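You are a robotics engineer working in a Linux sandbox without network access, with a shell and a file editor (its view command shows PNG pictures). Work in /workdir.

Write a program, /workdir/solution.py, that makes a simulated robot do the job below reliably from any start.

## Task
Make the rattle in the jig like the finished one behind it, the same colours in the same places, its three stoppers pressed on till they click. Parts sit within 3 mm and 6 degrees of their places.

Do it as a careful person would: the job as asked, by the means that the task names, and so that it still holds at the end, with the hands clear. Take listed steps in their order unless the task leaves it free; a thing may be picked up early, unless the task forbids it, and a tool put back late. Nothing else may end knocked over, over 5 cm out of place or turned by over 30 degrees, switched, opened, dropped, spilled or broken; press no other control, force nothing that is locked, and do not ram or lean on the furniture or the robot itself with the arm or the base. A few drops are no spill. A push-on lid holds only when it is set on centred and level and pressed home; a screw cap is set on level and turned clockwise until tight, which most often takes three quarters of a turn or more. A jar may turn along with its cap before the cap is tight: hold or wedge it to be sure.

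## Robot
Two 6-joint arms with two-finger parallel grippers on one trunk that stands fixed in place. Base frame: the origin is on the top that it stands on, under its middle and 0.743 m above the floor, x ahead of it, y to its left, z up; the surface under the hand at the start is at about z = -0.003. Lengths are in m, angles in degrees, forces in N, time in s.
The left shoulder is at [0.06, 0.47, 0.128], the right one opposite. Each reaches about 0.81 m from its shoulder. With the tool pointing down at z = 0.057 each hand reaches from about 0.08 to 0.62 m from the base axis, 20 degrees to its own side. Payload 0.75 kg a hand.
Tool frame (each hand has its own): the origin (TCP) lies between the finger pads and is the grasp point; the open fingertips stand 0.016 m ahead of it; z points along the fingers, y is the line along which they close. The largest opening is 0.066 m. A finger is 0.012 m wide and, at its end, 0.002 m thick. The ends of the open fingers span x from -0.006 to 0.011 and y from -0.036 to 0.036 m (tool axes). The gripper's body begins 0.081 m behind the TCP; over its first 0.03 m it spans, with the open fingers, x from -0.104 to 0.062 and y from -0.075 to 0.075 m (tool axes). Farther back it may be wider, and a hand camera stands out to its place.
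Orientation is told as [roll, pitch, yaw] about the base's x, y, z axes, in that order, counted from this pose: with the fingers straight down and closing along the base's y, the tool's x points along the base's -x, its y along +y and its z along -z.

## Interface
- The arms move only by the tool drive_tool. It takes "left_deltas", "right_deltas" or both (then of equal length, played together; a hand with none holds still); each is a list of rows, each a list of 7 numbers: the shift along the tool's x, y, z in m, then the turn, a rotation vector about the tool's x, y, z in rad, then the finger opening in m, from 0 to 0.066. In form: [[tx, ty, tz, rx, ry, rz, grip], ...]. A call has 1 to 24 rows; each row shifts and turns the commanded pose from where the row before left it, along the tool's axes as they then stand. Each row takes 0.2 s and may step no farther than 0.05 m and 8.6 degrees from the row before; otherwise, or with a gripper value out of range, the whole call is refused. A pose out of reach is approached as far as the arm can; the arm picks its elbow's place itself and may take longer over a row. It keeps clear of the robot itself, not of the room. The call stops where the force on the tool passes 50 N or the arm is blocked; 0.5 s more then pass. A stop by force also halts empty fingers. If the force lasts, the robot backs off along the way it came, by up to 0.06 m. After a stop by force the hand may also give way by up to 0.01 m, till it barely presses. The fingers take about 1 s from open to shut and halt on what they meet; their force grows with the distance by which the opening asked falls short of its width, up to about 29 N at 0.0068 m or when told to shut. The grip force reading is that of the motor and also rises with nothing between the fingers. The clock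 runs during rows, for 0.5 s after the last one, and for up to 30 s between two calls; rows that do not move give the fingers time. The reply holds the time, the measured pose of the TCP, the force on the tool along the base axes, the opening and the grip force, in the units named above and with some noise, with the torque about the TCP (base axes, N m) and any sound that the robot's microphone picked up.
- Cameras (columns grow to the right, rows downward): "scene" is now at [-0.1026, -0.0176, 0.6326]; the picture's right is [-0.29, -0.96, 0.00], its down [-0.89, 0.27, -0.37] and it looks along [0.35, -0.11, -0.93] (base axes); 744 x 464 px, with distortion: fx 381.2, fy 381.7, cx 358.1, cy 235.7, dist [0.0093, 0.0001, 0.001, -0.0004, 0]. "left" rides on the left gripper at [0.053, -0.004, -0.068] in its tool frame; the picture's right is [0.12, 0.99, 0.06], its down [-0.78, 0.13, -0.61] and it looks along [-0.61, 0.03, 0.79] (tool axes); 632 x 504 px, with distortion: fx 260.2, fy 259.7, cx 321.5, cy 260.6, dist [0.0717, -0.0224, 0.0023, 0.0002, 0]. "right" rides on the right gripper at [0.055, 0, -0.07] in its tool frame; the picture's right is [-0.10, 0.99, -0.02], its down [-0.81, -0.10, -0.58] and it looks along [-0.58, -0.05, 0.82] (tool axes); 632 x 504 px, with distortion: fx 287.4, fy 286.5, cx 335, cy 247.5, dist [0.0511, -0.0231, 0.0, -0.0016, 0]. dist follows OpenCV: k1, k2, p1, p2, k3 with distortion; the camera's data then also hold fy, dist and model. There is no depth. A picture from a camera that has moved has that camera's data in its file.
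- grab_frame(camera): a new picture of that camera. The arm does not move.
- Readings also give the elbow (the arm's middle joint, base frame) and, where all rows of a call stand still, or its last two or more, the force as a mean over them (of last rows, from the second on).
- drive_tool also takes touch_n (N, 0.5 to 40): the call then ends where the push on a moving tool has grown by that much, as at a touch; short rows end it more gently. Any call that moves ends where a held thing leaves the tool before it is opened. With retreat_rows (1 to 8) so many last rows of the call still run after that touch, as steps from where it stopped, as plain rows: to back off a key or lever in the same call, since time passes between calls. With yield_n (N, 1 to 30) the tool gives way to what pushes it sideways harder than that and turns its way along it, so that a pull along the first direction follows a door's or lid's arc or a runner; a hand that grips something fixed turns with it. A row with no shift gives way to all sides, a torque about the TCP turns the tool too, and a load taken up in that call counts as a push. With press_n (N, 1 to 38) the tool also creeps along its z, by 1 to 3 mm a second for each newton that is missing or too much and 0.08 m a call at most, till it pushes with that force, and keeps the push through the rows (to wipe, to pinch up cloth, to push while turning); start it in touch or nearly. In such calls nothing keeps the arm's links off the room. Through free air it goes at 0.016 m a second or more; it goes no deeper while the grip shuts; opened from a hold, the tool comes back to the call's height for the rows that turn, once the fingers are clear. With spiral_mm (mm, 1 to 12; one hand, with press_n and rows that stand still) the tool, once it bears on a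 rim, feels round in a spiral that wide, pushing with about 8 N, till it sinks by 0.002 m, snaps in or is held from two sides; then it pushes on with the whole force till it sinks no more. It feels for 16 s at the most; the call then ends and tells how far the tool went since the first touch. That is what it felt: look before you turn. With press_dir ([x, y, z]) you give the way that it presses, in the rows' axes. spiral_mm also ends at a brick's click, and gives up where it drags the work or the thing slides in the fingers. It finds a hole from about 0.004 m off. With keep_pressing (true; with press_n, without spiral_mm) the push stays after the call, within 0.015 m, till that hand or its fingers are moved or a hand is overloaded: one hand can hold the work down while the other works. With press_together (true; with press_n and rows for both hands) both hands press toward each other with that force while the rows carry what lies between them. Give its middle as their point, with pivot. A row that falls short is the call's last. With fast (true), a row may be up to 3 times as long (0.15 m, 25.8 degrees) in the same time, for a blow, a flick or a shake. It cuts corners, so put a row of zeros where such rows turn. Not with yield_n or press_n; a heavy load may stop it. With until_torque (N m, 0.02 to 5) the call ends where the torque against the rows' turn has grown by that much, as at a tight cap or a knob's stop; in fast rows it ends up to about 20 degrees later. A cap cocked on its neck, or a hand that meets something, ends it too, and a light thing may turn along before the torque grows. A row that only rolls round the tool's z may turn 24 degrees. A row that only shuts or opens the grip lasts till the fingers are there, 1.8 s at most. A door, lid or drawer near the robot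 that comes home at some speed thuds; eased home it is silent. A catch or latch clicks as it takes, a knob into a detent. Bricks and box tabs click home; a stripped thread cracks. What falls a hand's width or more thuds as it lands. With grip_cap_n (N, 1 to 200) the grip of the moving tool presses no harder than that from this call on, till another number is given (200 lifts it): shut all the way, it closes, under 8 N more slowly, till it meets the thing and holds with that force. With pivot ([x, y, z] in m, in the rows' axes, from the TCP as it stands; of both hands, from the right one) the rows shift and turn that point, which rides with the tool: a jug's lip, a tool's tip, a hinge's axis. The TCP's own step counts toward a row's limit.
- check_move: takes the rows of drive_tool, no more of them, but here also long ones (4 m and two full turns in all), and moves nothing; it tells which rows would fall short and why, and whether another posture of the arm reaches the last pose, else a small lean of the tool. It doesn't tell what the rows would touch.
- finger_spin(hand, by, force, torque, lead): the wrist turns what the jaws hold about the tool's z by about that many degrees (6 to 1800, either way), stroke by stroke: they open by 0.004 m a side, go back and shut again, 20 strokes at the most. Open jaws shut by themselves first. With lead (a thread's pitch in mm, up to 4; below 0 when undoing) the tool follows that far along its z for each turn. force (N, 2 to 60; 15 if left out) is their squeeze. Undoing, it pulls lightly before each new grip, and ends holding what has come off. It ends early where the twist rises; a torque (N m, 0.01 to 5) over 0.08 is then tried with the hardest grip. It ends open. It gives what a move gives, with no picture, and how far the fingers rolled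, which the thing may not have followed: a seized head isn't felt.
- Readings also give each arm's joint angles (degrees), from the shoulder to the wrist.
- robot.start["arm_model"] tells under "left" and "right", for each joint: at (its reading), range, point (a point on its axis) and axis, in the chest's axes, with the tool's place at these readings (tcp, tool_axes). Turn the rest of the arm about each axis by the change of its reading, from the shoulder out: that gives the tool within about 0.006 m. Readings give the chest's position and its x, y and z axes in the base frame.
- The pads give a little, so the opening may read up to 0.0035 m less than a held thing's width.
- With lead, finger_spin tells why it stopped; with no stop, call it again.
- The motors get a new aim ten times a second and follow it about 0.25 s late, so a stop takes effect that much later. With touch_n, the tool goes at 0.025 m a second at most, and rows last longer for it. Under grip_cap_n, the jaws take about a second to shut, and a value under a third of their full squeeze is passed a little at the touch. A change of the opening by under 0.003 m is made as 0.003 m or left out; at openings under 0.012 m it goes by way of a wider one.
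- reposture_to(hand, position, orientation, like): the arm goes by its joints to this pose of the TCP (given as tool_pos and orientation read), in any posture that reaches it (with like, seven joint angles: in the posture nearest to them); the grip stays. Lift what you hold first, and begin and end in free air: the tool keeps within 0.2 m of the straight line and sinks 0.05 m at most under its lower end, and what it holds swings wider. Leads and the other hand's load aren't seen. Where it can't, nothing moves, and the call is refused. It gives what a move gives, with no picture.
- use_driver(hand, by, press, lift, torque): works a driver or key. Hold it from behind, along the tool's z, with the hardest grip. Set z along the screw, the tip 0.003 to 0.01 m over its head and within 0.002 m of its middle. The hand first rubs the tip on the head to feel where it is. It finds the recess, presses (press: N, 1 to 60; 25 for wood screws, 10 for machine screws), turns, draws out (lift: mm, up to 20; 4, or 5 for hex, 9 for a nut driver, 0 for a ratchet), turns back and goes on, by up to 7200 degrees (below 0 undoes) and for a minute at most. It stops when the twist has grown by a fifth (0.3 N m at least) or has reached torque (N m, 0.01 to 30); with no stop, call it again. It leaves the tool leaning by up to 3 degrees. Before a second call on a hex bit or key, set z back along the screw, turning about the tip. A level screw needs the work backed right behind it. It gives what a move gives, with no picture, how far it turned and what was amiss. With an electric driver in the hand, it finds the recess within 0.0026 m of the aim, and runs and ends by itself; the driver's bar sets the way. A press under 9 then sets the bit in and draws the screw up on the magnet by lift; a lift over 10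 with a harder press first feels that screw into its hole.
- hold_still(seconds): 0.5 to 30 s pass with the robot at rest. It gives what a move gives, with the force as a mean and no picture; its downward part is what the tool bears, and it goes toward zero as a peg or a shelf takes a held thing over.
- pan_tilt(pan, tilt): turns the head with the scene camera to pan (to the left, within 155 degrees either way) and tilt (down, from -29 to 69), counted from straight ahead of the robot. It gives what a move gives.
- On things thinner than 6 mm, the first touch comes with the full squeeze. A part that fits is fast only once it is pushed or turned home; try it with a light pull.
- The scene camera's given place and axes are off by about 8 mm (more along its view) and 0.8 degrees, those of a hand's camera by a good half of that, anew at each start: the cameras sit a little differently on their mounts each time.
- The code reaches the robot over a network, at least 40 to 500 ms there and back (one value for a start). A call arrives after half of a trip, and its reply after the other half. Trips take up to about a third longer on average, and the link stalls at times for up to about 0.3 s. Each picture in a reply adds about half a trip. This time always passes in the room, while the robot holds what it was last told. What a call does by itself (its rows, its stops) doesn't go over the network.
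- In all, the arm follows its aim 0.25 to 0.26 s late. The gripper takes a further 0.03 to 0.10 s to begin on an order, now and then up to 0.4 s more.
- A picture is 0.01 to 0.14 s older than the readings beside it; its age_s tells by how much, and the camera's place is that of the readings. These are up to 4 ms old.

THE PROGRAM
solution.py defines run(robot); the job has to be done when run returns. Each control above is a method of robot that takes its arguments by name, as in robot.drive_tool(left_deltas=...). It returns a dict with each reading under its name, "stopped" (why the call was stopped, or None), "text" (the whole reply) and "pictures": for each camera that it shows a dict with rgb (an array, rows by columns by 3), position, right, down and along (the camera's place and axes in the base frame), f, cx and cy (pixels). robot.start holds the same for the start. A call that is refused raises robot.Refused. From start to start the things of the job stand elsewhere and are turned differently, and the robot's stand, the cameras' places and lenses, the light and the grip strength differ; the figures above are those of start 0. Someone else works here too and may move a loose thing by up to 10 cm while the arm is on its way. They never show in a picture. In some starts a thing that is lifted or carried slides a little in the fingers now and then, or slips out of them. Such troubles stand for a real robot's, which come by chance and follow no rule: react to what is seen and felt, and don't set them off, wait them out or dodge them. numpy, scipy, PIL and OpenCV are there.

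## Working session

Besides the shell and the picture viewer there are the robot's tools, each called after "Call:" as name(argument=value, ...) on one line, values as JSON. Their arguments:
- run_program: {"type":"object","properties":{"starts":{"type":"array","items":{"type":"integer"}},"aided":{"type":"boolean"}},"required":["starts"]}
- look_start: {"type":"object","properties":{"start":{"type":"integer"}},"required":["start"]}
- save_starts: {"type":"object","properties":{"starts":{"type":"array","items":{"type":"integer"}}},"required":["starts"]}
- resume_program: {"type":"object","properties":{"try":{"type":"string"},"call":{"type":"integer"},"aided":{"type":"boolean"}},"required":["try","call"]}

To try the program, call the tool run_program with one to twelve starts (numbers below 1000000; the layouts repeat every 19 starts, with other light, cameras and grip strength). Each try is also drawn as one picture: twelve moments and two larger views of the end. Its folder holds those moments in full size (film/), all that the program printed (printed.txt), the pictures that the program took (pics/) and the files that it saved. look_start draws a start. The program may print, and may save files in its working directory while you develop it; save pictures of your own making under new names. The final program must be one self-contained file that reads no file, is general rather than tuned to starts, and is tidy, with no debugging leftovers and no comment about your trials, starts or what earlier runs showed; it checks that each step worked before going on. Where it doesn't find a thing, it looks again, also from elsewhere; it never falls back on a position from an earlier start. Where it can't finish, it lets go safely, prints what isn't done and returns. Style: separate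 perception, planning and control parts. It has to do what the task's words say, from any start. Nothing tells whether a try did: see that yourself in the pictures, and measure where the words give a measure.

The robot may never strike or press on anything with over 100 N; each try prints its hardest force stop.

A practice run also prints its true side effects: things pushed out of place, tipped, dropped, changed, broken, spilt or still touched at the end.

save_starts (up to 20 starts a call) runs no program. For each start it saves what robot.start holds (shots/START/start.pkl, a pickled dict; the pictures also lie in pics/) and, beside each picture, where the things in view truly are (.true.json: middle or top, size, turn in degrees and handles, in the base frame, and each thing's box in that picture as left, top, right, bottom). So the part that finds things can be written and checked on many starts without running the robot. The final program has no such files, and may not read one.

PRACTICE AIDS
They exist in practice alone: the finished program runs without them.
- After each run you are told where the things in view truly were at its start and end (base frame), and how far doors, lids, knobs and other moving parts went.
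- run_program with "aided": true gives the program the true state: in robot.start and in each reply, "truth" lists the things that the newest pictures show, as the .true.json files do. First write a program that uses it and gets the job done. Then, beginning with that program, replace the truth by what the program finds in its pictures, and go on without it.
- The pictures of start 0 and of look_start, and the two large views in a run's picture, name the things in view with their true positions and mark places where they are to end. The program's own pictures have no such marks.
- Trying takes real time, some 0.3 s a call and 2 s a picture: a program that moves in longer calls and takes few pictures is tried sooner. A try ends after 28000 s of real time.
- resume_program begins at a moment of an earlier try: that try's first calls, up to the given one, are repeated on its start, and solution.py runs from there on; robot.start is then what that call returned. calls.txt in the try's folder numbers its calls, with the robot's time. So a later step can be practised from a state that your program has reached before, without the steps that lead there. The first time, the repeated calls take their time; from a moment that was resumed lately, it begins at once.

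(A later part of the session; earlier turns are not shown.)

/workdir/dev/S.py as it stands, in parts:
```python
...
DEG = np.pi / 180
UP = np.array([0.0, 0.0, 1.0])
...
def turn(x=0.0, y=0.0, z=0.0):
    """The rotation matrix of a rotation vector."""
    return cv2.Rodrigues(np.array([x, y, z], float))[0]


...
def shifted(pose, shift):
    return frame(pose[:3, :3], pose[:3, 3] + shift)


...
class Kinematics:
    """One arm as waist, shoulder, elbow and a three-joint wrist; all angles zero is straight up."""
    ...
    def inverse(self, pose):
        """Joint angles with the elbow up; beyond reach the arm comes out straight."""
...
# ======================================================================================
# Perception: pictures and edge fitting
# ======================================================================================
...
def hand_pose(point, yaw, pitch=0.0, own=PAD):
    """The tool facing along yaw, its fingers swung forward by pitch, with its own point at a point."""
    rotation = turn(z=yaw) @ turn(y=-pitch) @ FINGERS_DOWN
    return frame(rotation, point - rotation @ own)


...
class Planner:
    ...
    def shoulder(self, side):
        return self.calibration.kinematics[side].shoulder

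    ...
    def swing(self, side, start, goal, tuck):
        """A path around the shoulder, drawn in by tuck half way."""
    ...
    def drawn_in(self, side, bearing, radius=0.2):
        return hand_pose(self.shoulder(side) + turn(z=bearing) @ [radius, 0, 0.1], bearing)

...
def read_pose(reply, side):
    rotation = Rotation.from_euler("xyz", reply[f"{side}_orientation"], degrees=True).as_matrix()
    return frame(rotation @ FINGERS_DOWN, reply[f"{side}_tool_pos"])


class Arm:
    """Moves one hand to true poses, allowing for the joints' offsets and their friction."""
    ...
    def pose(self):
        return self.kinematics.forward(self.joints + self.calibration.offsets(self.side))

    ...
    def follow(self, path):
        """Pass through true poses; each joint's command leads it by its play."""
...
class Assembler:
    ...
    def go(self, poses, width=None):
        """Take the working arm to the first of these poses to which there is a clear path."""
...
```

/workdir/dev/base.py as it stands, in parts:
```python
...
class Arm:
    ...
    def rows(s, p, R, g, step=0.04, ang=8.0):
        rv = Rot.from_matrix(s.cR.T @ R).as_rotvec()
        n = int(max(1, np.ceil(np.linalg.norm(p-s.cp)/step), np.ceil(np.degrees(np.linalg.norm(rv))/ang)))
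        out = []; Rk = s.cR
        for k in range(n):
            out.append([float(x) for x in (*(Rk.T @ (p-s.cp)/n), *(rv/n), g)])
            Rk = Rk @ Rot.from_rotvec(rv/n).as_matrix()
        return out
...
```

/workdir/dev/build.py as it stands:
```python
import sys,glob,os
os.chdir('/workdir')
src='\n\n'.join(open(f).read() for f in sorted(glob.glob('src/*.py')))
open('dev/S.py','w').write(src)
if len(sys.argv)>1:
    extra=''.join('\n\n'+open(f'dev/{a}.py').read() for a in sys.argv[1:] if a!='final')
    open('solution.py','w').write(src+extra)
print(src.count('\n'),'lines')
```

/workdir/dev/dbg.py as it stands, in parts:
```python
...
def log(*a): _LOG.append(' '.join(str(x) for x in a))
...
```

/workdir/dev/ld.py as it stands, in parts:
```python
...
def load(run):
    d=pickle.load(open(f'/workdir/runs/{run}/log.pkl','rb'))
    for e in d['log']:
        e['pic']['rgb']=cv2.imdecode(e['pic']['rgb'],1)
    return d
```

```bash
cd /workdir && grep -A1 -E "^    #(45[1-9]|46[01]|38[1-9]|39[0-9]) " runs/037_start238/log.txt | grep -v "^--" | cut -c1-150; cat src/10_geometry.py | sed -n 85,141p
```

```text
    #381 t631 r n18 [ 265.2 -468.9  244.1] [0.1, -2.5, 0.2] F [10.3, 0.6, 6.0] w41.5>41.3/0.2   
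      miss [-1.8  2.2  6.9] dq*10 [ -1.7 -11.4  -5.4   8.2   3.5  -5. ] lag [-1.  -2.2  1.  -1.   1.   1. ]
    #382 t636 l n19 [332.6 -30.3  65. ] [2.5, 1.1, 88.8] F [6.0, -9.2, 3.4] w43.7>44.6/0.0   
      miss [-12.   -8.3   7.4] dq*10 [-18.9 -10.4   6.   12.9  -6.9 -22.1] lag [-1.  -4.3  1.  -1.  -1.  -1. ]
    #384 t637 l n1 [342.8 -20.1  33.6] [5.0, -0.4, 88.7] F [2.1, -3.7, 4.2] w43.7>44.6/0.1   
      miss [ -1.5   2.3 -16.3] dq*10 [-0.2 14.4  3.8  0.1 -2.5 -1. ] lag [ 1.   4.3  1.  -1.  -1.   1. ]
    #385 t638 l n1 [343.2 -21.1  51.1] [4.2, 1.2, 88.3] F [15.1, -25.3, 1.0] w43.7>44.6/0.0   
      miss [-1.1  1.3  1.3] dq*10 [ 0.2 -8.9 14.6 -1.7 -7.4  3.9] lag [ 1.  -4.3 -1.  -1.   1.   1. ]
    #386 t639 l n1 [344.3 -22.3  51.8] [3.9, 1.6, 88.3] F [9.7, -15.7, -1.7] w43.7>44.6/0.1   
      miss [-0.  -0.   0.7] dq*10 [ 0.2 -0.7 -0.1 -0.7  0.3  0.5] lag [ 1.  -4.3 -1.   1.  -1.   0.1]
    #387 t641 l n5 [344.7 -21.5  32.5] [4.4, 0.3, 88.9] F [-3.7, 4.9, 1.2] w43.7>44.6/0.0   
      miss [ 0.4  0.8 -2.3] dq*10 [ 0.3  7.  -8.9  1.3  8.5 -1.7] lag [-1.   4.3  1.   1.  -1.  -1. ]
    #389 t643 l n1 [346.1 -23.5  35.1] [4.0, 1.2, 88.7] F [17.2, -25.9, -0.5] w43.7>44.6/0.0   
      miss [ 1.6 -0.9  0. ] dq*10 [ 1.   1.9 -3.7 -0.1 -1.3  1.7] lag [-1.  -4.3  1.  -1.  -1.   1. ]
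    #390 t644 l n1 [343.1 -21.6  36.5] [4.5, 0.7, 88.7] F [-0.1, 1.6, -6.3] w43.7>44.6/0.0   
      miss [-1.3  1.1  1.3] dq*10 [-1.  -3.2  3.7  1.2  1.9 -1.6] lag [-1.  -4.3  1.  -1.   1.   1. ]
    #391 t645 l n1 [346.  -25.4  43.2] [3.8, 1.6, 88.7] F [-12.0, 21.0, -2.6] w43.7>44.6/0.1   
      miss [ 1.5 -2.8  8.2] dq*10 [  0.1  -0.4 -14.9  -0.6   7.7   0.2] lag [-0.9 -0.2  0.8  1.  -1.  -1. ]
    #392 t646 l n1 [345.8 -24.4  37.8] [3.9, 1.3, 88.7] F [-1.8, 3.6, 2.1] w43.7>44.6/0.2   
      miss [ 1.3 -1.8  2.8] dq*10 [ 0.2  1.5 -8.1  0.2  2.1  0.6] lag [-1.  1.  1.  1. -1. -1.]
    #393 t647 l n1 [345.2 -23.5  35.2] [4.1, 1.1, 88.7] F [5.7, -8.9, 0.6] w43.7>44.6/0.0   
      miss [ 0.7 -0.9  0.1] dq*10 [ 0.4  1.9 -3.8 -0.4  0.2  1. ] lag [-1.  -3.4  1.  -0.4 -1.  -1. ]
    #394 t648 l n1 [343.3 -20.9  31.6] [4.5, 0.4, 88.7] F [10.2, -16.3, 1.2] w43.7>44.6/0.2   
      miss [-1.1  1.8 -3.7] dq*10 [-0.4 -0.2  7.4  1.  -2.4 -0.5] lag [-1.  -3.4  1.  -1.   1.  -0.4]
    #395 t649 l n1 [343.1 -21.7  31.5] [4.5, 0.7, 88.7] F [3.5, -4.1, -3.6] w43.7>44.6/0.1   
      miss [-1.3  1.  -3.7] dq*10 [-0.1  0.7  5.8 -1.7 -2.6  0.9] lag [-0.7 -4.3 -1.  -0.8 -1.  -1. ]
    #396 t650 l n1 [344.  -22.9  32.4] [4.3, 0.9, 89.0] F [9.3, -14.0, -3.1] w43.7>44.6/0.0   
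      miss [-0.4 -0.3 -2.7] dq*10 [-0.1  1.9  1.5 -1.1 -2.6 -2.2] lag [-0.2 -4.3 -1.   1.   1.  -1. ]
    #398 t651 l n1 [344.3 -21.5  33.4] [4.2, 0.5, 88.9] F [-1.3, 0.9, -7.9] w43.7>44.6/0.1   
      miss [-0.1  1.1 -1.8] dq*10 [-0.2  1.6  0.4  1.9  1.6 -2. ] lag [ 0.9 -4.3 -1.   1.   1.   1. ]
    #399 t652 l n1 [345.2 -22.6  37.4] [3.9, 1.0, 88.5] F [4.0, -8.8, -3.7] w43.7>44.6/0.0   
      miss [ 0.8 -0.1  2.2] dq*10 [-0.  -1.6 -1.1  1.9  0.8  2.3] lag [ 1.  -4.3 -1.  -1.  -1.   1. ]
    #451 t738 l n19 [328.6 -32.1  73.8] [2.1, 1.0, 88.5] F [5.9, -8.9, 3.5] w44.2>44.2/0.1   
      miss [-16.3  -8.   16.3] dq*10 [-23.9 -21.6  10.4  16.9  -1.6 -24.1] lag [-1.  -4.3  1.  -1.  -1.  -1. ]
    #453 t740 l n2 [342.3 -22.7  28.2] [5.2, -1.0, 88.5] F [-14.3, 24.0, 0.1] w44.2>44.2/0.0   
      miss [ -2.3   2.  -21.4] dq*10 [-1.6 23.4 -4.   1.7  2.2 -0.7] lag [ 1.   4.3  1.  -1.  -1.   1. ]
    #454 t741 l n1 [346.1 -26.5  46.7] [4.5, 0.8, 88.5] F [-1.3, 1.5, -6.6] w44.2>44.2/0.1   
      miss [ 1.3 -1.8 -2.8] dq*10 [  0.9  13.9 -21.4  -2.   10.4   1.5] lag [ 1.  -4.3  1.  -1.  -1.   1. ]
    #455 t742 l n1 [344.8 -24.5  51.1] [4.5, 0.8, 88.5] F [15.1, -24.7, 0.3] w44.2>44.2/0.0   
      miss [-0.1  0.4  4.4] dq*10 [ -0.1 -10.6  12.    0.5  -7.2  -0. ] lag [ 1.  -4.3  1.  -1.   1.   1. ]
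    #456 t744 l n5 [345.4 -23.4  31.6] [4.1, 0.8, 88.8] F [6.5, -10.0, -2.8] w44.2>44.2/0.2   
      miss [ 0.7  1.2 -2.8] dq*10 [ 0.8 -1.   7.4  1.2 -5.8  1.1] lag [-1. -3.  1.  1. -1. -1.]
    #458 t746 l n1 [345.1 -23.   36.3] [4.0, 0.9, 88.7] F [12.6, -21.5, -2.3] w44.2>44.2/0.0   
      miss [ 0.4 -1.2 -0.1] dq*10 [-0.8  3.6 -6.9  1.5  2.5  0.1] lag [ 1.  -4.3  1.  -1.   1.   1. ]
    #459 t746 l n1 [343.9 -20.8  36.9] [4.4, 0.5, 88.7] F [8.1, -16.4, -2.9] w44.2>44.2/0.0   
      miss [-0.7  1.1  0.5] dq*10 [ 0.5 -2.3  3.4 -1.8  1.1  0.4] lag [ 1.  -4.3  1.   1.   1.   0.7]
    #460 t748 l n1 [345.1 -22.6  37.5] [4.1, 0.9, 89.0] F [15.0, -25.5, -1.0] w44.2>44.2/0.0   
      miss [ 0.4 -0.8  0.7] dq*10 [-0.   1.1 -3.3 -0.1  0.8 -2.8] lag [ 1.  -4.3  1.   1.  -1.   0.2]
    #461 t748 l n1 [344.8 -21.6  36.8] [4.0, 0.7, 89.0] F [10.9, -17.1, -3.2] w44.2>44.2/0.0   
      miss [ 0.1  0.2 -0.7] dq*10 [-0.4 -2.   5.1  1.8 -4.4 -0.5] lag [ 1.  -4.3  1.   1.   1.   0.3]


def circle(radius, height=0.0, count=36):
    angles = np.arange(count) * 2 * np.pi / count
    return np.stack([radius * np.cos(angles), radius * np.sin(angles), np.full(count, height)], 1)


def corners(box):
    """The eight corners of a box given by its lowest and highest corner."""
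    return np.array(list(itertools.product(*np.transpose(box))))


def plane_grid(half_x, half_y, step, height=0.0):
    """Points of a level grid around the origin: x runs along the columns, y along the rows."""
    x, y = (np.arange(-round(half / step), round(half / step) + 1) * step for half in (half_x, half_y))
    return np.stack(np.broadcast_arrays(x[None], y[:, None], height), -1)


class Kinematics:
    """One arm as waist, shoulder, elbow and a three-joint wrist; all angles zero is straight up."""

    def __init__(self, model, chest):
        points = np.array(model["point"]) + chest
        self.shoulder = points[1]
        self.links = length(np.diff([points[1], points[3], points[5], np.add(model["tcp"], chest)], axis=0))
        self.limits = np.radians(model["range"])[[0, 1, 3, 4, 5, 6]]
        tool = frame(np.transpose(model["tool_axes"]), np.add(model["tcp"], chest))
        self.limits[1:3] += (self.inverse(tool)[1:3] - np.radians(model["at"])[[1, 3]])[:, None]

    def forward(self, joints):
        """The tool's pose."""
        upper = turn(z=joints[0]) @ turn(y=joints[1])
        fore = upper @ turn(y=joints[2])
        hand = fore @ turn(z=joints[3]) @ turn(y=joints[4]) @ turn(z=joints[5])
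        return frame(hand, self.shoulder + self.links @ [upper[:, 2], fore[:, 2], hand[:, 2]])

    def inverse(self, pose):
        """Joint angles with the elbow up; beyond reach the arm comes out straight."""
        upper, fore, hand = self.links
        wrist = pose[:3, 3] - hand * pose[:3, 2] - self.shoulder
        elbow = np.arccos(np.clip((wrist @ wrist - upper ** 2 - fore ** 2) / (2 * upper * fore), -1, 1))
        shoulder = (np.arctan2(length(wrist[:2]), wrist[2])
                    - np.arctan2(fore * np.sin(elbow), upper + fore * np.cos(elbow)))
        rest = (turn(z=heading(wrist)) @ turn(y=shoulder + elbow)).T @ pose[:3, :3]
        return np.array([heading(wrist), shoulder, elbow, heading(rest[:, 2]),
                         np.arccos(np.clip(rest[2, 2], -1, 1)), np.arctan2(rest[2, 1], -rest[2, 0])])

    def confined(self, joints):
        """The nearest joint angles that the arm can take."""
        low, high = (self.limits + [1.5 * DEG, -1.5 * DEG]).T
        return np.clip(joints, np.r_[low[:2], 6 * DEG, low[3:]], high)

    def slack(self, joints):
        """The least angle by which the joints stay off their limits and off awkward postures."""
        low = np.maximum(self.limits[:, 0] + 2 * DEG, np.radians([-170, -90, 15, -110, 8, -180]))
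        high = np.minimum(self.limits[:, 1] - 2 * DEG, np.radians([170, 180, 160, 110, 180, 180]))
        return min((joints - low).min(), (high - joints).min())
```

```bash
cd /workdir && cat > dev/t71.py <<'E'
import re,glob,numpy as np
num=lambda s:np.array([float(x) for x in re.findall(r'-?\d+\.?\d*',s)])
tot=0
for f in sorted(glob.glob('runs/03[027]_*/log.txt')+glob.glob('runs/025_*/log.txt')):
    L=open(f).read().split('\n'); rows=[]
    for i,l in enumerate(L):
        if l.strip().startswith('miss') and L[i-1].strip().startswith('#'):
            m=re.match(r'\s*miss \[(.*?)\] dq\*10 \[(.*?)\]',l); rows.append((L[i-1].split()[0:4],num(m[1]),num(m[2])/10))
    tot+=len(rows)
    for a,b in zip(rows,rows[1:]):
        if np.linalg.norm(a[1])>14 or abs(a[2][[0,3,5]]).max()>1.0: print(f[5:18],*a[0],a[1].round(),a[2].round(1),'| next',b[0][2:],b[1].round())
print(tot)
E
python3 dev/t71.py | cut -c1-170 > /tmp/o.txt; wc -l /tmp/o.txt; awk 'NR%6==0' /tmp/o.txt | head -70
```

```text
1097 /tmp/o.txt
025_start105/ #66 t147 r n18 [-1.  2.  6.] [-0.4 -1.2 -0.3  1.  -0.  -0.9] | next ['l', 'n19'] [-11.  -9.  12.]
025_start105/ #134 t269 l n19 [-10.  -9.  11.] [-1.7 -0.4 -1.5  1.   0.7 -1.6] | next ['l', 'n1'] [ -2.   2. -19.]
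025_start105/ #182 t367 l n2 [ -0.   2. -16.] [ 0.1  1.5  0.2 -0.1 -0.2  0.3] | next ['l', 'n1'] [-0.  0.  2.]
025_start105/ #305 t594 r n18 [-1. -1. -5.] [ 0.6  0.8  0.1 -1.2 -0.   1.5] | next ['r', 'n6'] [-1.  0. -1.]
025_start105/ #423 t815 l n4 [ -3.   3. -16.] [-0.1  1.4  0.8  0.8 -0.3  0.1] | next ['l', 'n8'] [-0. -1. -1.]
025_start105/ #707 t1357 r n18 [-1.  3.  3.] [-0.2 -1.1  0.1  1.  -0.5 -0.6] | next ['l', 'n19'] [-5. -4.  5.]
025_start105/ #800 t1524 l n3 [-2. -0.  5.] [ 1.6 -0.6 -0.5 -1.6  0.7  2. ] | next ['r', 'n20'] [ 2. -3. -1.]
025_start106/ #18 t38 l n21 [-3. -0. -7.] [-0.9  0.4  0.7  1.3 -0.4 -1.3] | next ['l', 'n11'] [ 1. -2.  1.]
025_start106/ #92 t152 r n20 [ 0. -0.  0.] [-1.8 -0.4  0.3  1.7 -0.6 -2.2] | next ['l', 'n12'] [-6. -8. -0.]
025_start106/ #194 t299 r n21 [-5.  2.  6.] [ 1.1 -0.3 -0.6 -1.4  0.8  1.3] | next ['r', 'n1'] [-1.  1. -1.]
025_start106/ #402 t560 l n21 [-1.  0.  5.] [ 1.4 -1.1 -0.3 -1.3 -0.1  1.6] | next ['r', 'n22'] [-12.   7.  -4.]
025_start106/ #496 t686 r n12 [-2. -4. -2.] [ 0.4 -0.3  1.  -1.  -0.2  1.2] | next ['r', 'n1'] [1. 0. 1.]
025_start106/ #667 t863 r n20 [ 0.  3. -2.] [ 0.3  1.  -0.7 -0.7  0.2  1.1] | next ['r', 'n6'] [-0. -3. -1.]
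025_start106/ #793 t1028 r n17 [-1. -0.  4.] [-0.4 -0.4 -0.2  1.   0.5 -0.9] | next ['r', 'n2'] [1. 2. 3.]
025_start106/ #860 t1112 r n15 [-2. -1.  5.] [-0.4 -1.   0.1  1.2  0.6 -1.1] | next ['r', 'n2'] [2. 1. 2.]
025_start114/ #117 t206 l n21 [-2. -3.  2.] [ 0.2 -1.3  0.5 -1.1 -0.8  0.2] | next ['r', 'n21'] [  5.   0. -17.]
025_start114/ #229 t403 l n22 [ 2. -4.  3.] [ 0.  -0.1 -0.4 -1.2 -0.1  0.4] | next ['r', 'n17'] [ 2.  2. -4.]
025_start114/ #347 t626 r n19 [ 1. -3. -3.] [ 0.1  0.1  0.6 -1.  -0.4  0.1] | next ['r', 'n2'] [-0. -1. -0.]
025_start114/ #445 t774 r n22 [ -4.   0. -14.] [ 0.8  1.7 -0.1 -0.8 -0.1  1.1] | next ['r', 'n1'] [ 0. -2. -2.]
025_start118/ #37 t74 r n16 [ 2. -2.  1.] [-1.6  0.2 -0.4  0.9 -0.1 -1.3] | next ['l', 'n10'] [-2. -0. -2.]
025_start118/ #153 t234 r n20 [-2. -2.  2.] [-1.9 -0.5  0.   1.3  0.2 -2. ] | next ['l', 'n10'] [ 0. -6. -1.]
025_start118/ #326 t429 l n11 [-3. -2. -3.] [-0.8  0.7 -0.4  0.8  0.9 -1.1] | next ['l', 'n6'] [-1. -0. -1.]
025_start118/ #419 t555 r n21 [  8.  -2. -17.] [-1.1  2.5 -1.6  0.7  0.3 -1.3] | next ['r', 'n1'] [ 1.  0. -1.]
025_start120/ #19 t48 l n20 [-1. -2. -2.] [-0.7  0.5 -0.3  1.   0.1 -1. ] | next ['l', 'n11'] [-1. -1. -3.]
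025_start120/ #190 t291 r n15 [-0.  0.  4.] [ 0.4  0.2 -1.1 -1.1  1.1  0.5] | next ['r', 'n1'] [ -2.  -2. -11.]
025_start120/ #329 t491 r n1 [  2.  -6. -22.] [-0.4  1.6  1.2  0.  -0.9 -0.4] | next ['r', 'n1'] [-0.  0. -7.]
025_start120/ #557 t784 r n7 [-4. -2.  1.] [ 1.4 -0.1 -0.1 -0.2  0.2  1.3] | next ['r', 'n5'] [2. 2. 0.]
025_start31/l #35 t69 r n14 [-2. -1. -1.] [-1.1 -0.7  0.7  1.  -0.6 -1. ] | next ['l', 'n18'] [ 1.  2. -0.]
025_start31/l #136 t191 l n20 [-2. -3.  1.] [ 0.3 -1.4  0.8 -1.2 -0.9  0.5] | next ['r', 'n19'] [-8.  6.  0.]
025_start31/l #305 t393 r n15 [-1. -3.  1.] [-1.5 -0.  -0.2  0.7  0.3 -1.4] | next ['l', 'n19'] [-1. -0. -0.]
025_start31/l #385 t502 r n19 [-8.  6. -3.] [ 1.6  0.7 -0.6 -1.3  0.1  1.4] | next ['r', 'n1'] [-1.  2. -1.]
025_start36/l #2 t5 r n10 [-1.  1. -1.] [ 0.4 -0.4  0.5 -0.1 -0.9  1. ] | next ['l', 'n16'] [ 0. -0. -2.]
025_start36/l #35 t72 r n16 [-6.  5. -1.] [ 1.1  0.1 -0.  -0.5  0.1  0.7] | next ['r', 'n5'] [-2.  2. -0.]
025_start36/l #154 t236 l n13 [-2. -6. -6.] [-1.1  1.1 -0.3  0.5 -0.4 -1.2] | next ['l', 'n6'] [ 3.  3. -0.]
025_start36/l #388 t548 r n18 [-4.  0. -1.] [-1.3 -1.2  1.   1.4 -0.2 -1.2] | next ['l', 'n12'] [ 0. -1. -2.]
025_start36/l #565 t761 r n16 [ 2. -3.  4.] [ 0.1 -0.8  0.3 -1.4  0.   1.2] | next ['r', 'n2'] [3. 4. 3.]
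025_start4/lo #251 t427 r n15 [ -2.  -3. -16.] [-0.   1.7  0.1  0.2  0.4 -0.6] | next ['r', 'n2'] [-0.  2.  0.]
030_start38/l #17 t36 r n20 [-2. -1. -1.] [-1.9 -0.3  0.4  1.5  0.1 -1.9] | next ['l', 'n21'] [ 3. -0. -9.]
030_start38/l #88 t168 r n22 [-9.  7. -1.] [ 1.9  0.8 -1.2 -1.4  0.3  1.9] | next ['r', 'n5'] [-2. -2.  1.]
030_start38/l #195 t341 r n22 [-5.  6.  3.] [ 1.3  0.4 -1.3 -1.6  0.7  1.1] | next ['r', 'n1'] [-1.  1. -0.]
030_start38/l #302 t504 r n17 [0. 7. 4.] [ 1.1  0.2 -1.  -0.9  0.1  0.9] | next ['r', 'n13'] [-1. -3. -4.]
030_start38/l #405 t672 l n23 [-3.  6.  1.] [-0.9 -0.9  0.8  1.   0.8 -1.1] | next ['l', 'n7'] [ 1. -3.  0.]
030_start38/l #575 t921 r n15 [-4.  8.  4.] [ 2.2 -0.6 -0.2 -0.6 -0.2  1.6] | next ['r', 'n7'] [-0. -1. -2.]
030_start38/l #640 t1023 r n8 [-2. -1.  6.] [ 0.4 -0.7 -0.4  0.4  1.5 -1.1] | next ['r', 'n1'] [ 1. -0.  0.]
030_start40/l #31 t65 r n13 [-6.  5. -2.] [ 1.1  0.2  0.  -0.6  0.4  0.8] | next ['r', 'n5'] [ 0.  3. -2.]
030_start40/l #174 t263 l n15 [-7. -1. -6.] [-1.1 -0.   1.2  1.  -0.4 -1.3] | next ['l', 'n5'] [4. 1. 2.]
030_start40/l #397 t578 r n20 [-2.  2. -1.] [ 0.7  1.4 -2.4 -1.2  1.6  0.6] | next ['r', 'n6'] [0. 1. 1.]
030_start40/l #436 t656 l n1 [ 0.  9. 30.] [-0.  -7.2  9.   0.1 -1.5 -0.5] | next ['l', 'n1'] [-1.  9. 27.]
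030_start40/l #442 t661 l n1 [ 0.  7. 38.] [ 0.  -7.2  7.   0.1 -0.7  0.1] | next ['l', 'n4'] [  3.   3. -27.]
030_start40/l #566 t843 l n15 [-12. -12.  -0.] [-2.5 -0.1  0.2  0.4 -0.4 -1.5] | next ['l', 'n5'] [ 2. -2.  2.]
030_start40/l #635 t935 l n2 [ -2.   0. -14.] [-0.2  1.   0.7  0.2 -0.9 -0.3] | next ['l', 'n1'] [ -2.   2. -11.]
030_start41/l #17 t34 r n19 [-0. -0.  2.] [-1.3 -0.4 -0.   1.3 -0.1 -1. ] | next ['l', 'n20'] [-4. -4. -8.]
030_start41/l #59 t109 r n20 [-8.  4.  1.] [ 1.5  0.4 -0.9 -1.4  1.1  1.6] | next ['r', 'n1'] [-0.  0. -1.]
030_start41/l #170 t244 l n20 [-2.  0.  4.] [ 1.1 -1.2  0.1 -1.1 -0.3  1.6] | next ['r', 'n20'] [-8.  4. -3.]
030_start41/l #227 t326 l n17 [ 0. -0.  3.] [ 1.2 -0.4 -0.2 -1.3 -0.1  1.4] | next ['r', 'n18'] [-3.  3.  2.]
030_start41/l #269 t400 l n15 [-3. -2. -5.] [-1.   0.6  0.1  1.1 -0.1 -1. ] | next ['l', 'n5'] [-1.  1. -0.]
030_start41/l #411 t575 l n20 [-2. -1.  4.] [ 1.1 -1.2  0.1 -1.3 -0.2  1. ] | next ['r', 'n20'] [-5.  4.  1.]
030_start41/l #490 t679 l n16 [-3. -1. -2.] [-1.1  0.1  0.3  1.  -0.2 -1.2] | next ['l', 'n6'] [ 3. -2.  0.]
030_start45/l #69 t119 r n1 [ -2.  -3. -18.] [ 0.1  1.5  0.5 -0.2 -0.3  0.2] | next ['r', 'n1'] [ 3. -0. -3.]
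030_start45/l #332 t512 r n15 [  7.   1. -17.] [-0.6  2.1  0.6 -0.6 -0.3 -0.2] | next ['r', 'n5'] [ 0. -2. -0.]
030_start45/l #415 t656 l n11 [ 1. -4.  2.] [-1.1 -0.2 -0.2  0.4 -0.3 -0.7] | next ['l', 'n7'] [-0. -0. -1.]
030_start45/l #633 t940 r n17 [ 7. -8. -3.] [-1.   0.6 -0.1 -1.   0.8 -0.2] | next ['r', 'n5'] [1. 2. 0.]
030_start45/l #668 t1016 l n18 [-2.  1. -4.] [-0.4  0.4  0.2  0.6  0.3 -1.2] | next ['l', 'n5'] [ 1. -2. -0.]
030_start45/l #776 t1167 r n11 [-8.  1. -1.] [-0.   0.2 -0.1  2.4  0.2 -1.8] | next ['r', 'n1'] [-0.  1.  0.]
030_start46/l #126 t189 r n17 [-1.  1. -2.] [-1.  -0.6  0.8  1.2 -0.9 -0.9] | next ['l', 'n11'] [-3. -4. -5.]
030_start46/l #208 t302 r n18 [-7.  4.  0.] [ 1.4  0.3 -0.6 -1.4  0.7  1.4] | next ['r', 'n1'] [ 1. -0. -0.]
030_start46/l #377 t508 l n19 [-2.  3.  1.] [ 1.4 -1.2  0.6 -0.6 -0.7  1.7] | next ['r', 'n18'] [-1.  2. -0.]
030_start46/l #448 t607 r n16 [-0.  2. -1.] [-0.7 -0.4  0.5  1.1 -0.6 -0.8] | next ['l', 'n13'] [-4. -8. -8.]
030_start51/l #19 t45 r n21 [ 0. -2.  1.] [-1.7 -0.2  0.   1.2 -0.2 -1.7] | next ['l', 'n19'] [ 0. -1. -5.]
030_start51/l #91 t177 r n21 [-3. -2.  1.] [-2.1 -1.   0.5  1.7 -0.2 -2.2] | next ['l', 'n12'] [ 1. -0. -2.]
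```

```bash
cd /workdir
sed -n 1,6p runs/037_start238/calls.txt | cut -c1-400; cd dev; python3 - <<'E'
import pickle,glob,numpy as np
for s in (0,1,2,3,105,120,233,238,229):
    d=pickle.load(open(f'/workdir/shots/{s}/start.pkl','rb'))
    print(s,d['left_tool_pos'],d['left_orientation'],d['right_tool_pos'],d['right_orientation'])
E
grep -l reposture ../runs/*/calls.txt | head
```

```text
1 2.9 s drive_tool
2 5.1 s drive_tool
3 6.5 s pan_tilt
4 6.8 s grab_frame
5 10.8 s drive_tool
6 13.6 s drive_tool
0 [0.3006, 0.2919, 0.2987] [0.4, 0.4, 0.0] [0.3957, -0.4701, 0.2044] [0.2, 0.6, 0.0]
1 [0.2955, 0.1961, 0.2674] [0.5, 0.3, -0.1] [0.3485, -0.0638, 0.2137] [-0.7, 0.5, 0.1]
2 [0.3716, 0.1936, 0.2178] [0.6, 0.5, 0.0] [0.3293, -0.1313, 0.2626] [-0.5, 0.2, -0.1]
3 [0.2864, 0.2084, 0.3176] [0.4, 0.4, -0.1] [0.3508, -0.0489, 0.2161] [-0.8, 0.4, 0.0]
105 [0.3533, 0.0319, 0.2175] [0.8, 0.5, -0.1] [0.4044, -0.3972, 0.2799] [-0.2, 0.6, 0.1]
120 [0.2966, 0.1945, 0.2942] [0.5, 0.3, -0.1] [0.3439, -0.0858, 0.2168] [-0.6, 0.6, 0.1]
233 [0.295, 0.1975, 0.3003] [0.4, 0.4, 0.0] [0.3453, -0.079, 0.2156] [-0.7, 0.5, 0.0]
238 [0.3527, 0.0376, 0.217] [0.8, 0.6, -0.1] [0.3296, -0.2581, 0.2621] [-0.4, 0.5, 0.0]
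229 [0.3626, 0.2088, 0.2158] [0.5, 0.4, -0.1] [0.2826, -0.0644, 0.2491] [-0.7, 0.4, 0.0]
```

```bash
cd /workdir && python3 dev/build.py && cp dev/S.py solution.py && cat >> solution.py <<'E'

def run(robot):
    import pickle
    np.set_printoptions(linewidth=220, suppress=True, precision=1)
    job = Assembler(robot); P = job.planner; data=[]
    _d = Arm.drive
    def drive(s, commands, **o):
        _d(s, commands, **o); data.append((s.side, phase[0], list(commands), read_pose(s.reply, s.side), s.reply[f"{s.side}_joint angles"]))
    Arm.drive = drive; phase=[0]
    for side, arm in job.arms.items():
        raised = shifted(arm.pose, UP * np.clip(0.22 - arm.pose[2, 3], 0, 0.02))
        arm.follow(P.swing(side, raised, P.drawn_in(side, 0), 0)[1:])
    for ph in (0, 1):
        phase[0]=ph
        for side, arm in job.arms.items():
            sg = 1 if side == "left" else -1
            if ph:
                r0 = arm.reply
                arm.command = read_pose(r0, side)
                arm.reply = robot.reposture_to(hand=side, position=r0[f"{side}_tool_pos"], orientation=r0[f"{side}_orientation"], like=r0[f"{side}_joint angles"])
                print('sync', r0[f"{side}_tool_pos"], r0[f"{side}_orientation"], arm.reply[f"{side}_tool_pos"], arm.reply[f"{side}_orientation"], [k for k in arm.reply if not k.startswith(('left','right','chest'))], arm.reply['clock']-r0['clock'])
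                arm.drive([arm.command]); print('still', arm.reply[f"{side}_tool_pos"], arm.reply[f"{side}_orientation"])
                arm.lag = np.zeros(6)
                arm.follow(P.swing(side, arm.pose, P.drawn_in(side, -sg*0.2, 0.25), 0)[1:]); arm.follow(P.swing(side, arm.pose, P.drawn_in(side, 0), 0)[1:])
            for b, r, z in ((-55, 0.54, 0.2), (-20, 0.45, 0.2), (-65, 0.5, 0.2)):
                goal = hand_pose(P.shoulder(side) * [1, 1, 0] + turn(z=sg * b * DEG) @ [r, 0, z], sg * b * DEG)
                out=[]
                for g, path in ((goal, None), (shifted(goal, -UP * 0.007), 1), (P.drawn_in(side, 0), None)):
                    arm.follow([g] if path else P.swing(side, arm.pose, shifted(g, UP * 0.012), 0)[1:] + [g])
                    out.append((arm.pose - g)[:3, 3] * 1e3)
                print(ph, side, *out)
    pickle.dump((data,{k: v for k, v in robot.start.items() if k != 'pictures'}), open('data.pkl', 'wb'))
E
```

```text
1815 lines
```

Call:
run_program(starts=[238,105])

```text
start 238: the program ran to its end; ended at 122 s after 46 calls; force stops 0; side effects: none; picture: runs/038_start238/film.png
truly, at the start (base frame, m): red bottle top middle [0.212, -0.282, 0.023], turned 112.0 degrees; white bead middle [0.318, 0.336, 0.018], turned -141.0 degrees; yellow bottle top middle [0.187, -0.227, 0.023], turned -75.0 degrees; green bottle top middle [0.292, -0.311, 0.023], turned -52.0 degrees; black bead middle [0.241, 0.243, 0.007], turned -146.0 degrees; red bottle top middle [0.269, -0.256, 0.023], turned 108.0 degrees; yellow bottle top middle [0.246, -0.201, 0.023], turned 122.0 degrees; blue bead middle [0.285, 0.159, 0.007], turned -105.0 degrees; green bottle top middle [0.235, -0.336, 0.023], turned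 104.0 degrees; stopper middle [0.315, 0.298, 0.018], turned -57.0 degrees; stopper middle [0.345, 0.316, 0.018], turned 77.0 degrees; stopper middle [0.359, 0.449, 0.007], turned -51.0 degrees; rattle stick middle [0.342, 0.027, 0.034], turned 91.0 degrees; finished rattle middle [0.112, 0.024, 0.108], turned 91.0 degrees; bottle top board middle [0.241, -0.269, 0.011], turned 114.0 degrees; bead board middle [0.366, 0.345, 0.008], turned 82.0 degrees
truly, at the end (base frame, m): red bottle top middle [0.212, -0.282, 0.023], turned 112.0 degrees; white bead middle [0.318, 0.336, 0.018], turned -141.0 degrees; yellow bottle top middle [0.187, -0.227, 0.023], turned -75.0 degrees; green bottle top middle [0.292, -0.311, 0.023], turned -52.0 degrees; black bead middle [0.241, 0.243, 0.007], turned -146.0 degrees; red bottle top middle [0.269, -0.256, 0.023], turned 108.0 degrees; yellow bottle top middle [0.246, -0.201, 0.023], turned 122.0 degrees; blue bead middle [0.285, 0.159, 0.007], turned -105.0 degrees; green bottle top middle [0.235, -0.336, 0.023], turned 104.0 degrees; stopper middle [0.315, 0.298, 0.018], turned -57.0 degrees; stopper middle [0.345, 0.316, 0.018], turned 77.0 degrees; stopper middle [0.359, 0.449, 0.007], turned -51.0 degrees; bead board middle [0.366, 0.345, 0.008], turned 82.0 degrees; bottle top board middle [0.241, -0.269, 0.011], turned 114.0 degrees
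0 left [-15.    6.1 -42.9] [ -7.8  13.5 -44.5] [-6.7  3.  -3.1]
0 left [ -3.8 -13.4   5.1] [ 1.5 -0.6 -1.6] [-1.4 -0.1 -3.9]
0 left [-3.6 -2.1  1.7] [-1.3 -0.8 -1.9] [ 2.   2.7 -0.2]
0 right [ -8.  -10.5 -37.3] [ -7.8  -8.2 -28.9] [-9.4  0.1 -8.2]
0 right [-0.8 -0.   5.7] [ 0.7  1.2 -9.4] [0.4 1.1 1.4]
0 right [-0.4  2.3  0.5] [-0.3 -0.3 -5.6] [-3.8 -0.6 -1.6]
sync [0.2649, 0.4726, 0.2393] [-1.7, 0.2, 0.0] [0.2645, 0.4726, 0.2382] [-1.6, 0.3, 0.0] ['stopped', 'text', 'clock', 'head pan, tilt', 'pictures'] 27.1
still [0.2645, 0.4726, 0.2382] [-1.6, 0.3, 0.0]
1 left [ -4.6  12.3 -47.3] [ -5.2   9.8 -23.1] [ 4.1 -0.7 16.8]
1 left [1.  1.  1.8] [ 1.4  0.1 -7.9] [-2.9  1.2  2.2]
1 left [-3.3 -0.7 -0.1] [ 0.8 -0.7  0.9] [1.6 1.5 0.6]
sync [0.2591, -0.4707, 0.2379] [0.7, -0.9, -0.2] [0.2588, -0.4706, 0.2372] [0.8, -0.9, -0.2] ['stopped', 'text', 'clock', 'head pan, tilt', 'pictures'] 32.5
still [0.2588, -0.4706, 0.2372] [0.8, -0.9, -0.2]
1 right [ -8.8 -11.2 -51.9] [ -9.7 -12.9 -33.3] [-0.2 -1.7  8.7]
1 right [-0.3 -2.1  1.4] [ 1.9  1.7 -9.2] [-0.5 -1.   5.8]
1 right [-4.5  1.3 -1.4] [-0.1  0.7 -2.3] [-0.7 -2.6  1.6]

start 105: the program ran to its end; ended at 130 s after 46 calls; force stops 0; side effects: none; picture: runs/038_start105/film.png
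truly, at the start (base frame, m): red bottle top middle [0.212, -0.282, 0.023], turned 112.0 degrees; white bead middle [0.318, 0.336, 0.018], turned -141.0 degrees; yellow bottle top middle [0.187, -0.227, 0.023], turned -75.0 degrees; green bottle top middle [0.292, -0.311, 0.023], turned -51.0 degrees; black bead middle [0.241, 0.243, 0.007], turned -146.0 degrees; red bottle top middle [0.269, -0.256, 0.023], turned 108.0 degrees; yellow bottle top middle [0.246, -0.201, 0.023], turned 122.0 degrees; blue bead middle [0.285, 0.159, 0.007], turned -105.0 degrees; green bottle top middle [0.235, -0.336, 0.023], turned 104.0 degrees; stopper middle [0.315, 0.298, 0.018], turned -57.0 degrees; stopper middle [0.345, 0.316, 0.018], turned 77.0 degrees; rattle stick middle [0.342, 0.027, 0.034], turned 91.0 degrees; finished rattle middle [0.112, 0.024, 0.108], turned 91.0 degrees; bottle top board middle [0.241, -0.269, 0.011], turned 114.0 degrees; bead board middle [0.366, 0.345, 0.008], turned 82.0 degrees
truly, at the end (base frame, m): red bottle top middle [0.212, -0.282, 0.023], turned 112.0 degrees; white bead middle [0.318, 0.336, 0.018], turned -141.0 degrees; yellow bottle top middle [0.187, -0.227, 0.023], turned -75.0 degrees; green bottle top middle [0.292, -0.311, 0.023], turned -51.0 degrees; black bead middle [0.241, 0.243, 0.007], turned -146.0 degrees; red bottle top middle [0.269, -0.256, 0.023], turned 108.0 degrees; yellow bottle top middle [0.246, -0.201, 0.023], turned 122.0 degrees; blue bead middle [0.285, 0.159, 0.007], turned -105.0 degrees; green bottle top middle [0.235, -0.336, 0.023], turned 104.0 degrees; stopper middle [0.315, 0.298, 0.018], turned -57.0 degrees; stopper middle [0.345, 0.316, 0.018], turned 77.0 degrees; stopper middle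 [0.359, 0.449, 0.007], turned -51.0 degrees; bead board middle [0.366, 0.345, 0.008], turned 82.0 degrees; bottle top board middle [0.241, -0.269, 0.011], turned 114.0 degrees
0 left [-18.3   3.3 -38.8] [ -7.9   8.1 -41.5] [-1.7  3.4  9.8]
0 left [-5.9 -8.6  6.7] [  2.1  -2.9 -10.1] [-0.   5.1  0.4]
0 left [-12.8  -4.2   9. ] [ 0.1 -0.7 -7.3] [0.5 0.9 1.5]
0 right [ -5.4 -11.1 -45.9] [ -9.8 -11.6 -25.1] [-6.6  2.1 -6.8]
0 right [-0.8  0.4  2.5] [ 2.3  1.6 -7.1] [-2.8  1.7  0.3]
0 right [3.5 0.1 0.6] [  0.3   1.5 -10.6] [-4.7  3.7  0.6]
sync [0.2633, 0.4708, 0.2409] [-1.6, 0.0, 0.0] [0.2626, 0.4705, 0.24] [-1.6, 0.0, 0.0] ['stopped', 'text', 'clock', 'head pan, tilt', 'pictures'] 28.9
still [0.2626, 0.4705, 0.24] [-1.6, 0.0, 0.0]
1 left [ -7.7  11.5 -46.1] [ -9.7  12.4 -41.4] [-5.8  0.1 -0.2]
1 left [-1.  -0.2  1.5] [ 2.2 -1.3 -9.9] [-2.7 -1.   3.6]
1 left [ 2.3  0.5 -2.3] [ 0.1 -0.8 -5.8] [-1.5  0.6  5.2]
sync [0.2581, -0.4664, 0.24] [1.5, -1.2, -0.2] [0.2579, -0.4662, 0.2388] [1.5, -1.2, -0.3] ['stopped', 'text', 'clock', 'head pan, tilt', 'pictures'] 35.3
still [0.2579, -0.4662, 0.2388] [1.5, -1.2, -0.3]
1 right [ -6.3 -12.4 -44.7] [ -8.2 -13.9 -40.2] [-3.3 -0.9  5.9]
1 right [0.8 0.6 2.1] [ 0.2 -0.  -1.5] [ 0.2  1.8 -1.2]
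1 right [ 3.9 -3.2  2.7] [ 0.3  1.1 -9.8] [-0.7 -1.6  8.5]
```

```bash
cd /workdir; cd dev; cat > t72.py <<'E'
from S import *
import pickle
np.set_printoptions(linewidth=200,suppress=True,precision=2)
for s in (238,105):
    data,st=pickle.load(open(f'../runs/038_start{s}/data.pkl','rb'))
    for side,ph,cmds,pose,ja in data:
        if ph and side=='left':
            K=Kinematics(st['arm_model'][side],st['chest position'])
            q=[np.degrees(K.inverse(c)) for c in cmds]; m=np.degrees(K.inverse(pose))
            print(len(cmds),'cmd',*[x[:3] for x in q[-3:]],'meas',m[:3],'cmd-meas',q[-1]-m)
E
python3 t72.py
```

```text
1 cmd [  2.4  -17.82 104.04] meas [  2.31 -17.85 104.26] cmd-meas [ 0.1   0.03 -0.23 -0.1   0.11  0.09]
5 cmd [ -6.05 -11.78  99.58] [-8.78 -9.97 98.11] [-11.48  -8.17  96.58] meas [-10.98  -8.51  97.6 ] cmd-meas [-0.51  0.34 -1.02  0.39 -0.31 -0.42]
4 cmd [ -5.74 -14.37 100.79] [ -3.   -16.83 102.44] [ -0.27 -19.29 103.98] meas [ -0.79 -18.49 104.08] cmd-meas [ 0.52 -0.8  -0.09 -0.02  0.27 -0.06]
16 cmd [-51.09  52.38  17.02] [-54.72  62.34   6.  ] [-54.72  63.33   6.  ] meas [-54.58  64.71   5.14] cmd-meas [-0.14 -1.38  0.86 -0.03 -0.69  0.01]
1 cmd [-55.14  59.42   6.  ] meas [-54.85  59.89  10.81] cmd-meas [-0.28 -0.48 -4.81  0.18  2.39 -0.13]
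16 cmd [ -3.7  -13.88  96.06] [ -0.04 -18.13  98.24] [ -0.04 -18.34 100.69] meas [ -0.39 -17.31 100.4 ] cmd-meas [ 0.34 -1.03  0.28 -0.02 -0.49  0.03]
10 cmd [-17.71  24.83  61.42] [-19.9   30.84  53.35] [-19.9   28.78  56.64] meas [-19.7   29.76  56.5 ] cmd-meas [-0.2  -0.98  0.14  0.08 -0.07 -0.15]
1 cmd [-20.2   30.85  57.95] meas [-19.88  31.07  57.71] cmd-meas [-0.32 -0.22  0.24  0.38 -0.21 -0.02]
10 cmd [ -2.28 -14.72  99.5 ] [ -0.08 -19.96 102.17] [ -0.08 -20.16 104.61] meas [ -0.05 -19.24 104.52] cmd-meas [-0.02 -0.92  0.09 -0.02 -0.41 -0.32]
19 cmd [-61.64  39.43  39.6 ] [-65.26  44.66  31.  ] [-65.26  41.65  35.56] meas [-65.33  42.79  35.93] cmd-meas [ 0.07 -1.14 -0.36 -0.12 -0.21  0.01]
1 cmd [-64.69  41.5   37.17] meas [-64.87  42.75  37.15] cmd-meas [ 0.18 -1.26  0.02  0.28 -0.27  0.21]
19 cmd [ -3.42 -15.88 100.23] [  0.18 -18.97 101.94] [  0.18 -19.18 104.39] meas [  0.22 -17.99 103.98] cmd-meas [-0.05 -1.19  0.4   0.08 -0.36 -0.33]
1 cmd [  1.83 -18.27 104.03] meas [  1.75 -18.42 104.3 ] cmd-meas [ 0.08  0.15 -0.27 -0.    0.13  0.07]
4 cmd [ -4.98 -12.85 100.31] [ -8.26 -10.45  98.47] [-11.5   -8.05  96.55] meas [-11.42  -8.39  97.6 ] cmd-meas [-0.08  0.33 -1.05  0.1  -0.08  0.1 ]
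4 cmd [ -5.55 -14.32 100.78] [ -2.69 -16.81 102.43] [  0.16 -19.31 103.97] meas [  0.03 -18.47 104.15] cmd-meas [ 0.13 -0.84 -0.18  0.11  0.4  -0.13]
16 cmd [-51.44  52.34  16.94] [-55.11  62.31   6.  ] [-55.11  63.29   6.  ] meas [-55.05  62.7    8.82] cmd-meas [-0.05  0.59 -2.82 -0.14  1.31  0.11]
1 cmd [-54.81  63.61   6.  ] meas [-55.06  65.     4.91] cmd-meas [ 0.24 -1.39  1.09 -0.24 -0.72  0.32]
16 cmd [ -3.42 -16.89 101.63] [  0.24 -21.27 103.67] [  0.24 -21.48 106.11] meas [  0.24 -20.48 105.81] cmd-meas [ 0.   -1.01  0.31  0.17 -0.26 -0.21]
10 cmd [-18.    24.48  62.33] [-20.24  30.86  53.37] [-20.24  28.81  56.66] meas [-20.06  29.66  56.7 ] cmd-meas [-0.17 -0.85 -0.04  0.17 -0.03 -0.05]
1 cmd [-19.93  30.98  57.77] meas [-20.1   31.41  57.57] cmd-meas [ 0.16 -0.44  0.2   0.07 -0.07  0.34]
10 cmd [ -2.07 -14.91  99.5 ] [  0.16 -20.18 102.14] [  0.16 -20.39 104.58] meas [ -0.18 -19.34 104.33] cmd-meas [ 0.35 -1.05  0.25 -0.02 -0.37  0.03]
19 cmd [-61.3   39.3   39.76] [-64.89  44.54  31.16] [-64.89  41.52  35.73] meas [-64.77  43.27  35.53] cmd-meas [-0.12 -1.74  0.2   0.08 -0.29  0.09]
1 cmd [-65.12  40.88  37.73] meas [-65.02  43.3   37.52] cmd-meas [-0.1  -2.41  0.21 -0.12 -0.33  0.21]
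19 cmd [ -3.47 -17.01 100.49] [  0.14 -20.14 102.16] [  0.14 -20.34 104.6 ] meas [  0.37 -19.28 103.99] cmd-meas [-0.23 -1.06  0.61  0.08 -0.61 -0.25]
```

```bash
cd /workdir && cat > dev/t71.py <<'E'
import re,glob,sys,numpy as np,collections
np.set_printoptions(linewidth=200,suppress=True,precision=2)
num=lambda s:np.array([float(x) for x in re.findall(r'-?\d+\.?\d*',s)])
G=collections.defaultdict(list)
for f in sorted(sum((glob.glob(f'runs/{p}_*/log.txt') for p in sys.argv[1:]),[])):
    L=open(f).read().split('\n'); last={}
    for i,l in enumerate(L):
        if l.strip().startswith('miss') and L[i-1].strip().startswith('#'):
            m=re.match(r'\s*miss \[(.*?)\] dq\*10 \[(.*?)\] lag \[(.*?)\]',l); h=L[i-1].split(); n=int(h[3][1:]); cur=(n,num(m[1]),num(m[2])/10,num(m[3]))
            if h[2] in last:
                p=last[h[2]]; kind=lambda n:'step' if n<=2 else 'glide' if n<=8 else 'long'
                G[(kind(n),'after '+kind(p[0]),'+-'[int(p[3][1]<0)]+'+-'[int(cur[3][1]<0)])].append((cur[2][1],cur[1][2],np.linalg.norm(cur[1][:2])))
            last[h[2]]=cur
for k in sorted(G):
    a=np.array(G[k])
    if len(a)>20: print(*k,len(a),'shoulder',np.percentile(a[:,0],[2,25,50,75,98]),'z',np.percentile(a[:,1],[2,25,50,75,98]).round(1),'xy98',np.percentile(a[:,2],98).round(1))
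E
python3 dev/t71.py 025 032 037
```

```text
glide after glide ++ 191 shoulder [-0.79 -0.3  -0.14  0.1   0.74] z [-4.3 -0.1  1.6  2.6  4.1] xy98 5.9
glide after glide +- 559 shoulder [-0.34 -0.01  0.16  0.34  0.75] z [-6.2 -3.1 -2.  -0.7  2.3] xy98 3.5
glide after glide -+ 212 shoulder [-1.   -0.46 -0.19  0.03  0.62] z [-4.6 -0.6  1.5  3.1  5.5] xy98 3.9
glide after glide -- 94 shoulder [-1.36 -0.44 -0.16  0.09  0.89] z [-46.8  -1.3   0.1   1.1   4.9] xy98 12.6
glide after long ++ 333 shoulder [-0.45 -0.06  0.09  0.27  0.78] z [-4.2 -1.8 -0.6  0.5  2.9] xy98 4.2
glide after long +- 239 shoulder [-0.8  -0.03  0.15  0.3   0.69] z [-4.3 -1.5 -0.4  0.6  2.4] xy98 4.1
glide after long -+ 111 shoulder [-0.61 -0.2   0.    0.19  1.02] z [-5.  -1.9 -0.9  0.3  3.3] xy98 6.6
glide after long -- 46 shoulder [-0.9  -0.21 -0.11  0.    0.44] z [-2.4 -0.4  0.2  1.1  2.3] xy98 4.2
glide after step ++ 636 shoulder [-0.57 -0.15 -0.02  0.12  0.44] z [-2.  -0.2  0.7  1.8  4.1] xy98 3.9
glide after step +- 253 shoulder [-0.44  0.02  0.17  0.37  1.36] z [-12.9  -3.5  -2.1  -1.2   1.9] xy98 5.7
glide after step -+ 153 shoulder [-0.78 -0.39 -0.2  -0.04  0.56] z [-5.3  1.1  2.4  3.4  6.7] xy98 4.3
glide after step -- 128 shoulder [-0.56 -0.07  0.06  0.2   0.53] z [-5.  -2.5 -1.7 -0.9  1.2] xy98 3.0
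long after glide ++ 121 shoulder [-1.3  -0.28  0.    0.41  1.31] z [-10.4  -2.2  -0.7   1.8   6.7] xy98 7.9
long after glide +- 103 shoulder [-1.62 -0.69 -0.34 -0.04  1.01] z [-4.7 -0.5  0.8  2.7  6.5] xy98 6.1
long after glide -+ 574 shoulder [-1.39 -0.54 -0.17  0.15  1.07] z [-7.9 -1.7  1.8  4.   7.7] xy98 6.9
long after glide -- 368 shoulder [-2.12 -1.25 -0.85 -0.35  0.34] z [-2.7 -0.   1.8  3.6 12.2] xy98 13.4
long after long ++ 88 shoulder [-1.64 -0.01  0.32  0.66  2.32] z [-9.  -2.7 -1.6  0.5  9.1] xy98 5.5
long after long +- 73 shoulder [-1.02 -0.33 -0.05  0.11  0.45] z [-2.5 -0.1  0.9  1.7  9.8] xy98 5.5
long after long -+ 329 shoulder [-0.45  0.13  0.42  0.77  1.78] z [-13.5  -4.   -2.   -0.1   2.9] xy98 14.6
long after long -- 23 shoulder [-2.43 -0.49 -0.14  0.15  1.03] z [-4.4  0.6  3.4  8.1 22.1] xy98 14.4
step after glide ++ 584 shoulder [-0.35 -0.06  0.04  0.16  0.45] z [-2.8 -1.1 -0.5  0.1  3.1] xy98 2.5
step after glide +- 77 shoulder [-0.5   0.13  0.21  0.32  0.61] z [-6.5 -3.  -1.9 -1.1  3.6] xy98 3.3
step after glide -+ 69 shoulder [-1.07 -0.39 -0.24 -0.08  0.47] z [-4.2  0.1  1.3  3.   7.2] xy98 5.7
step after glide -- 23 shoulder [-0.76 -0.07  0.04  0.21  0.55] z [-3.2 -0.2  0.2  0.7  2. ] xy98 3.0
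step after long ++ 324 shoulder [-0.27 -0.01  0.11  0.24  0.56] z [-2.5 -0.9 -0.1  1.2  4.1] xy98 3.5
step after long +- 73 shoulder [-1.34 -0.16  0.14  0.34  0.73] z [-5.  -2.3 -0.1  1.6  5.3] xy98 4.0
step after long -+ 35 shoulder [-0.17  0.85  1.33  1.61  2.42] z [-22.3 -17.4 -14.6 -10.8   1.4] xy98 5.2
step after step ++ 1315 shoulder [-0.27 -0.02  0.03  0.11  0.38] z [-2.8 -1.1 -0.3  0.1  2.7] xy98 2.4
step after step +- 242 shoulder [-0.39  0.05  0.18  0.27  0.88] z [-6.9 -2.1 -1.2 -0.2  2.3] xy98 2.4
step after step -+ 124 shoulder [-0.55 -0.3  -0.2  -0.1   0.4 ] z [-3.1  0.3  1.3  2.1  4.2] xy98 2.6
step after step -- 671 shoulder [-0.51 -0.14 -0.03  0.02  0.23] z [-3.7 -0.1  0.2  0.9  3.8] xy98 2.3
```

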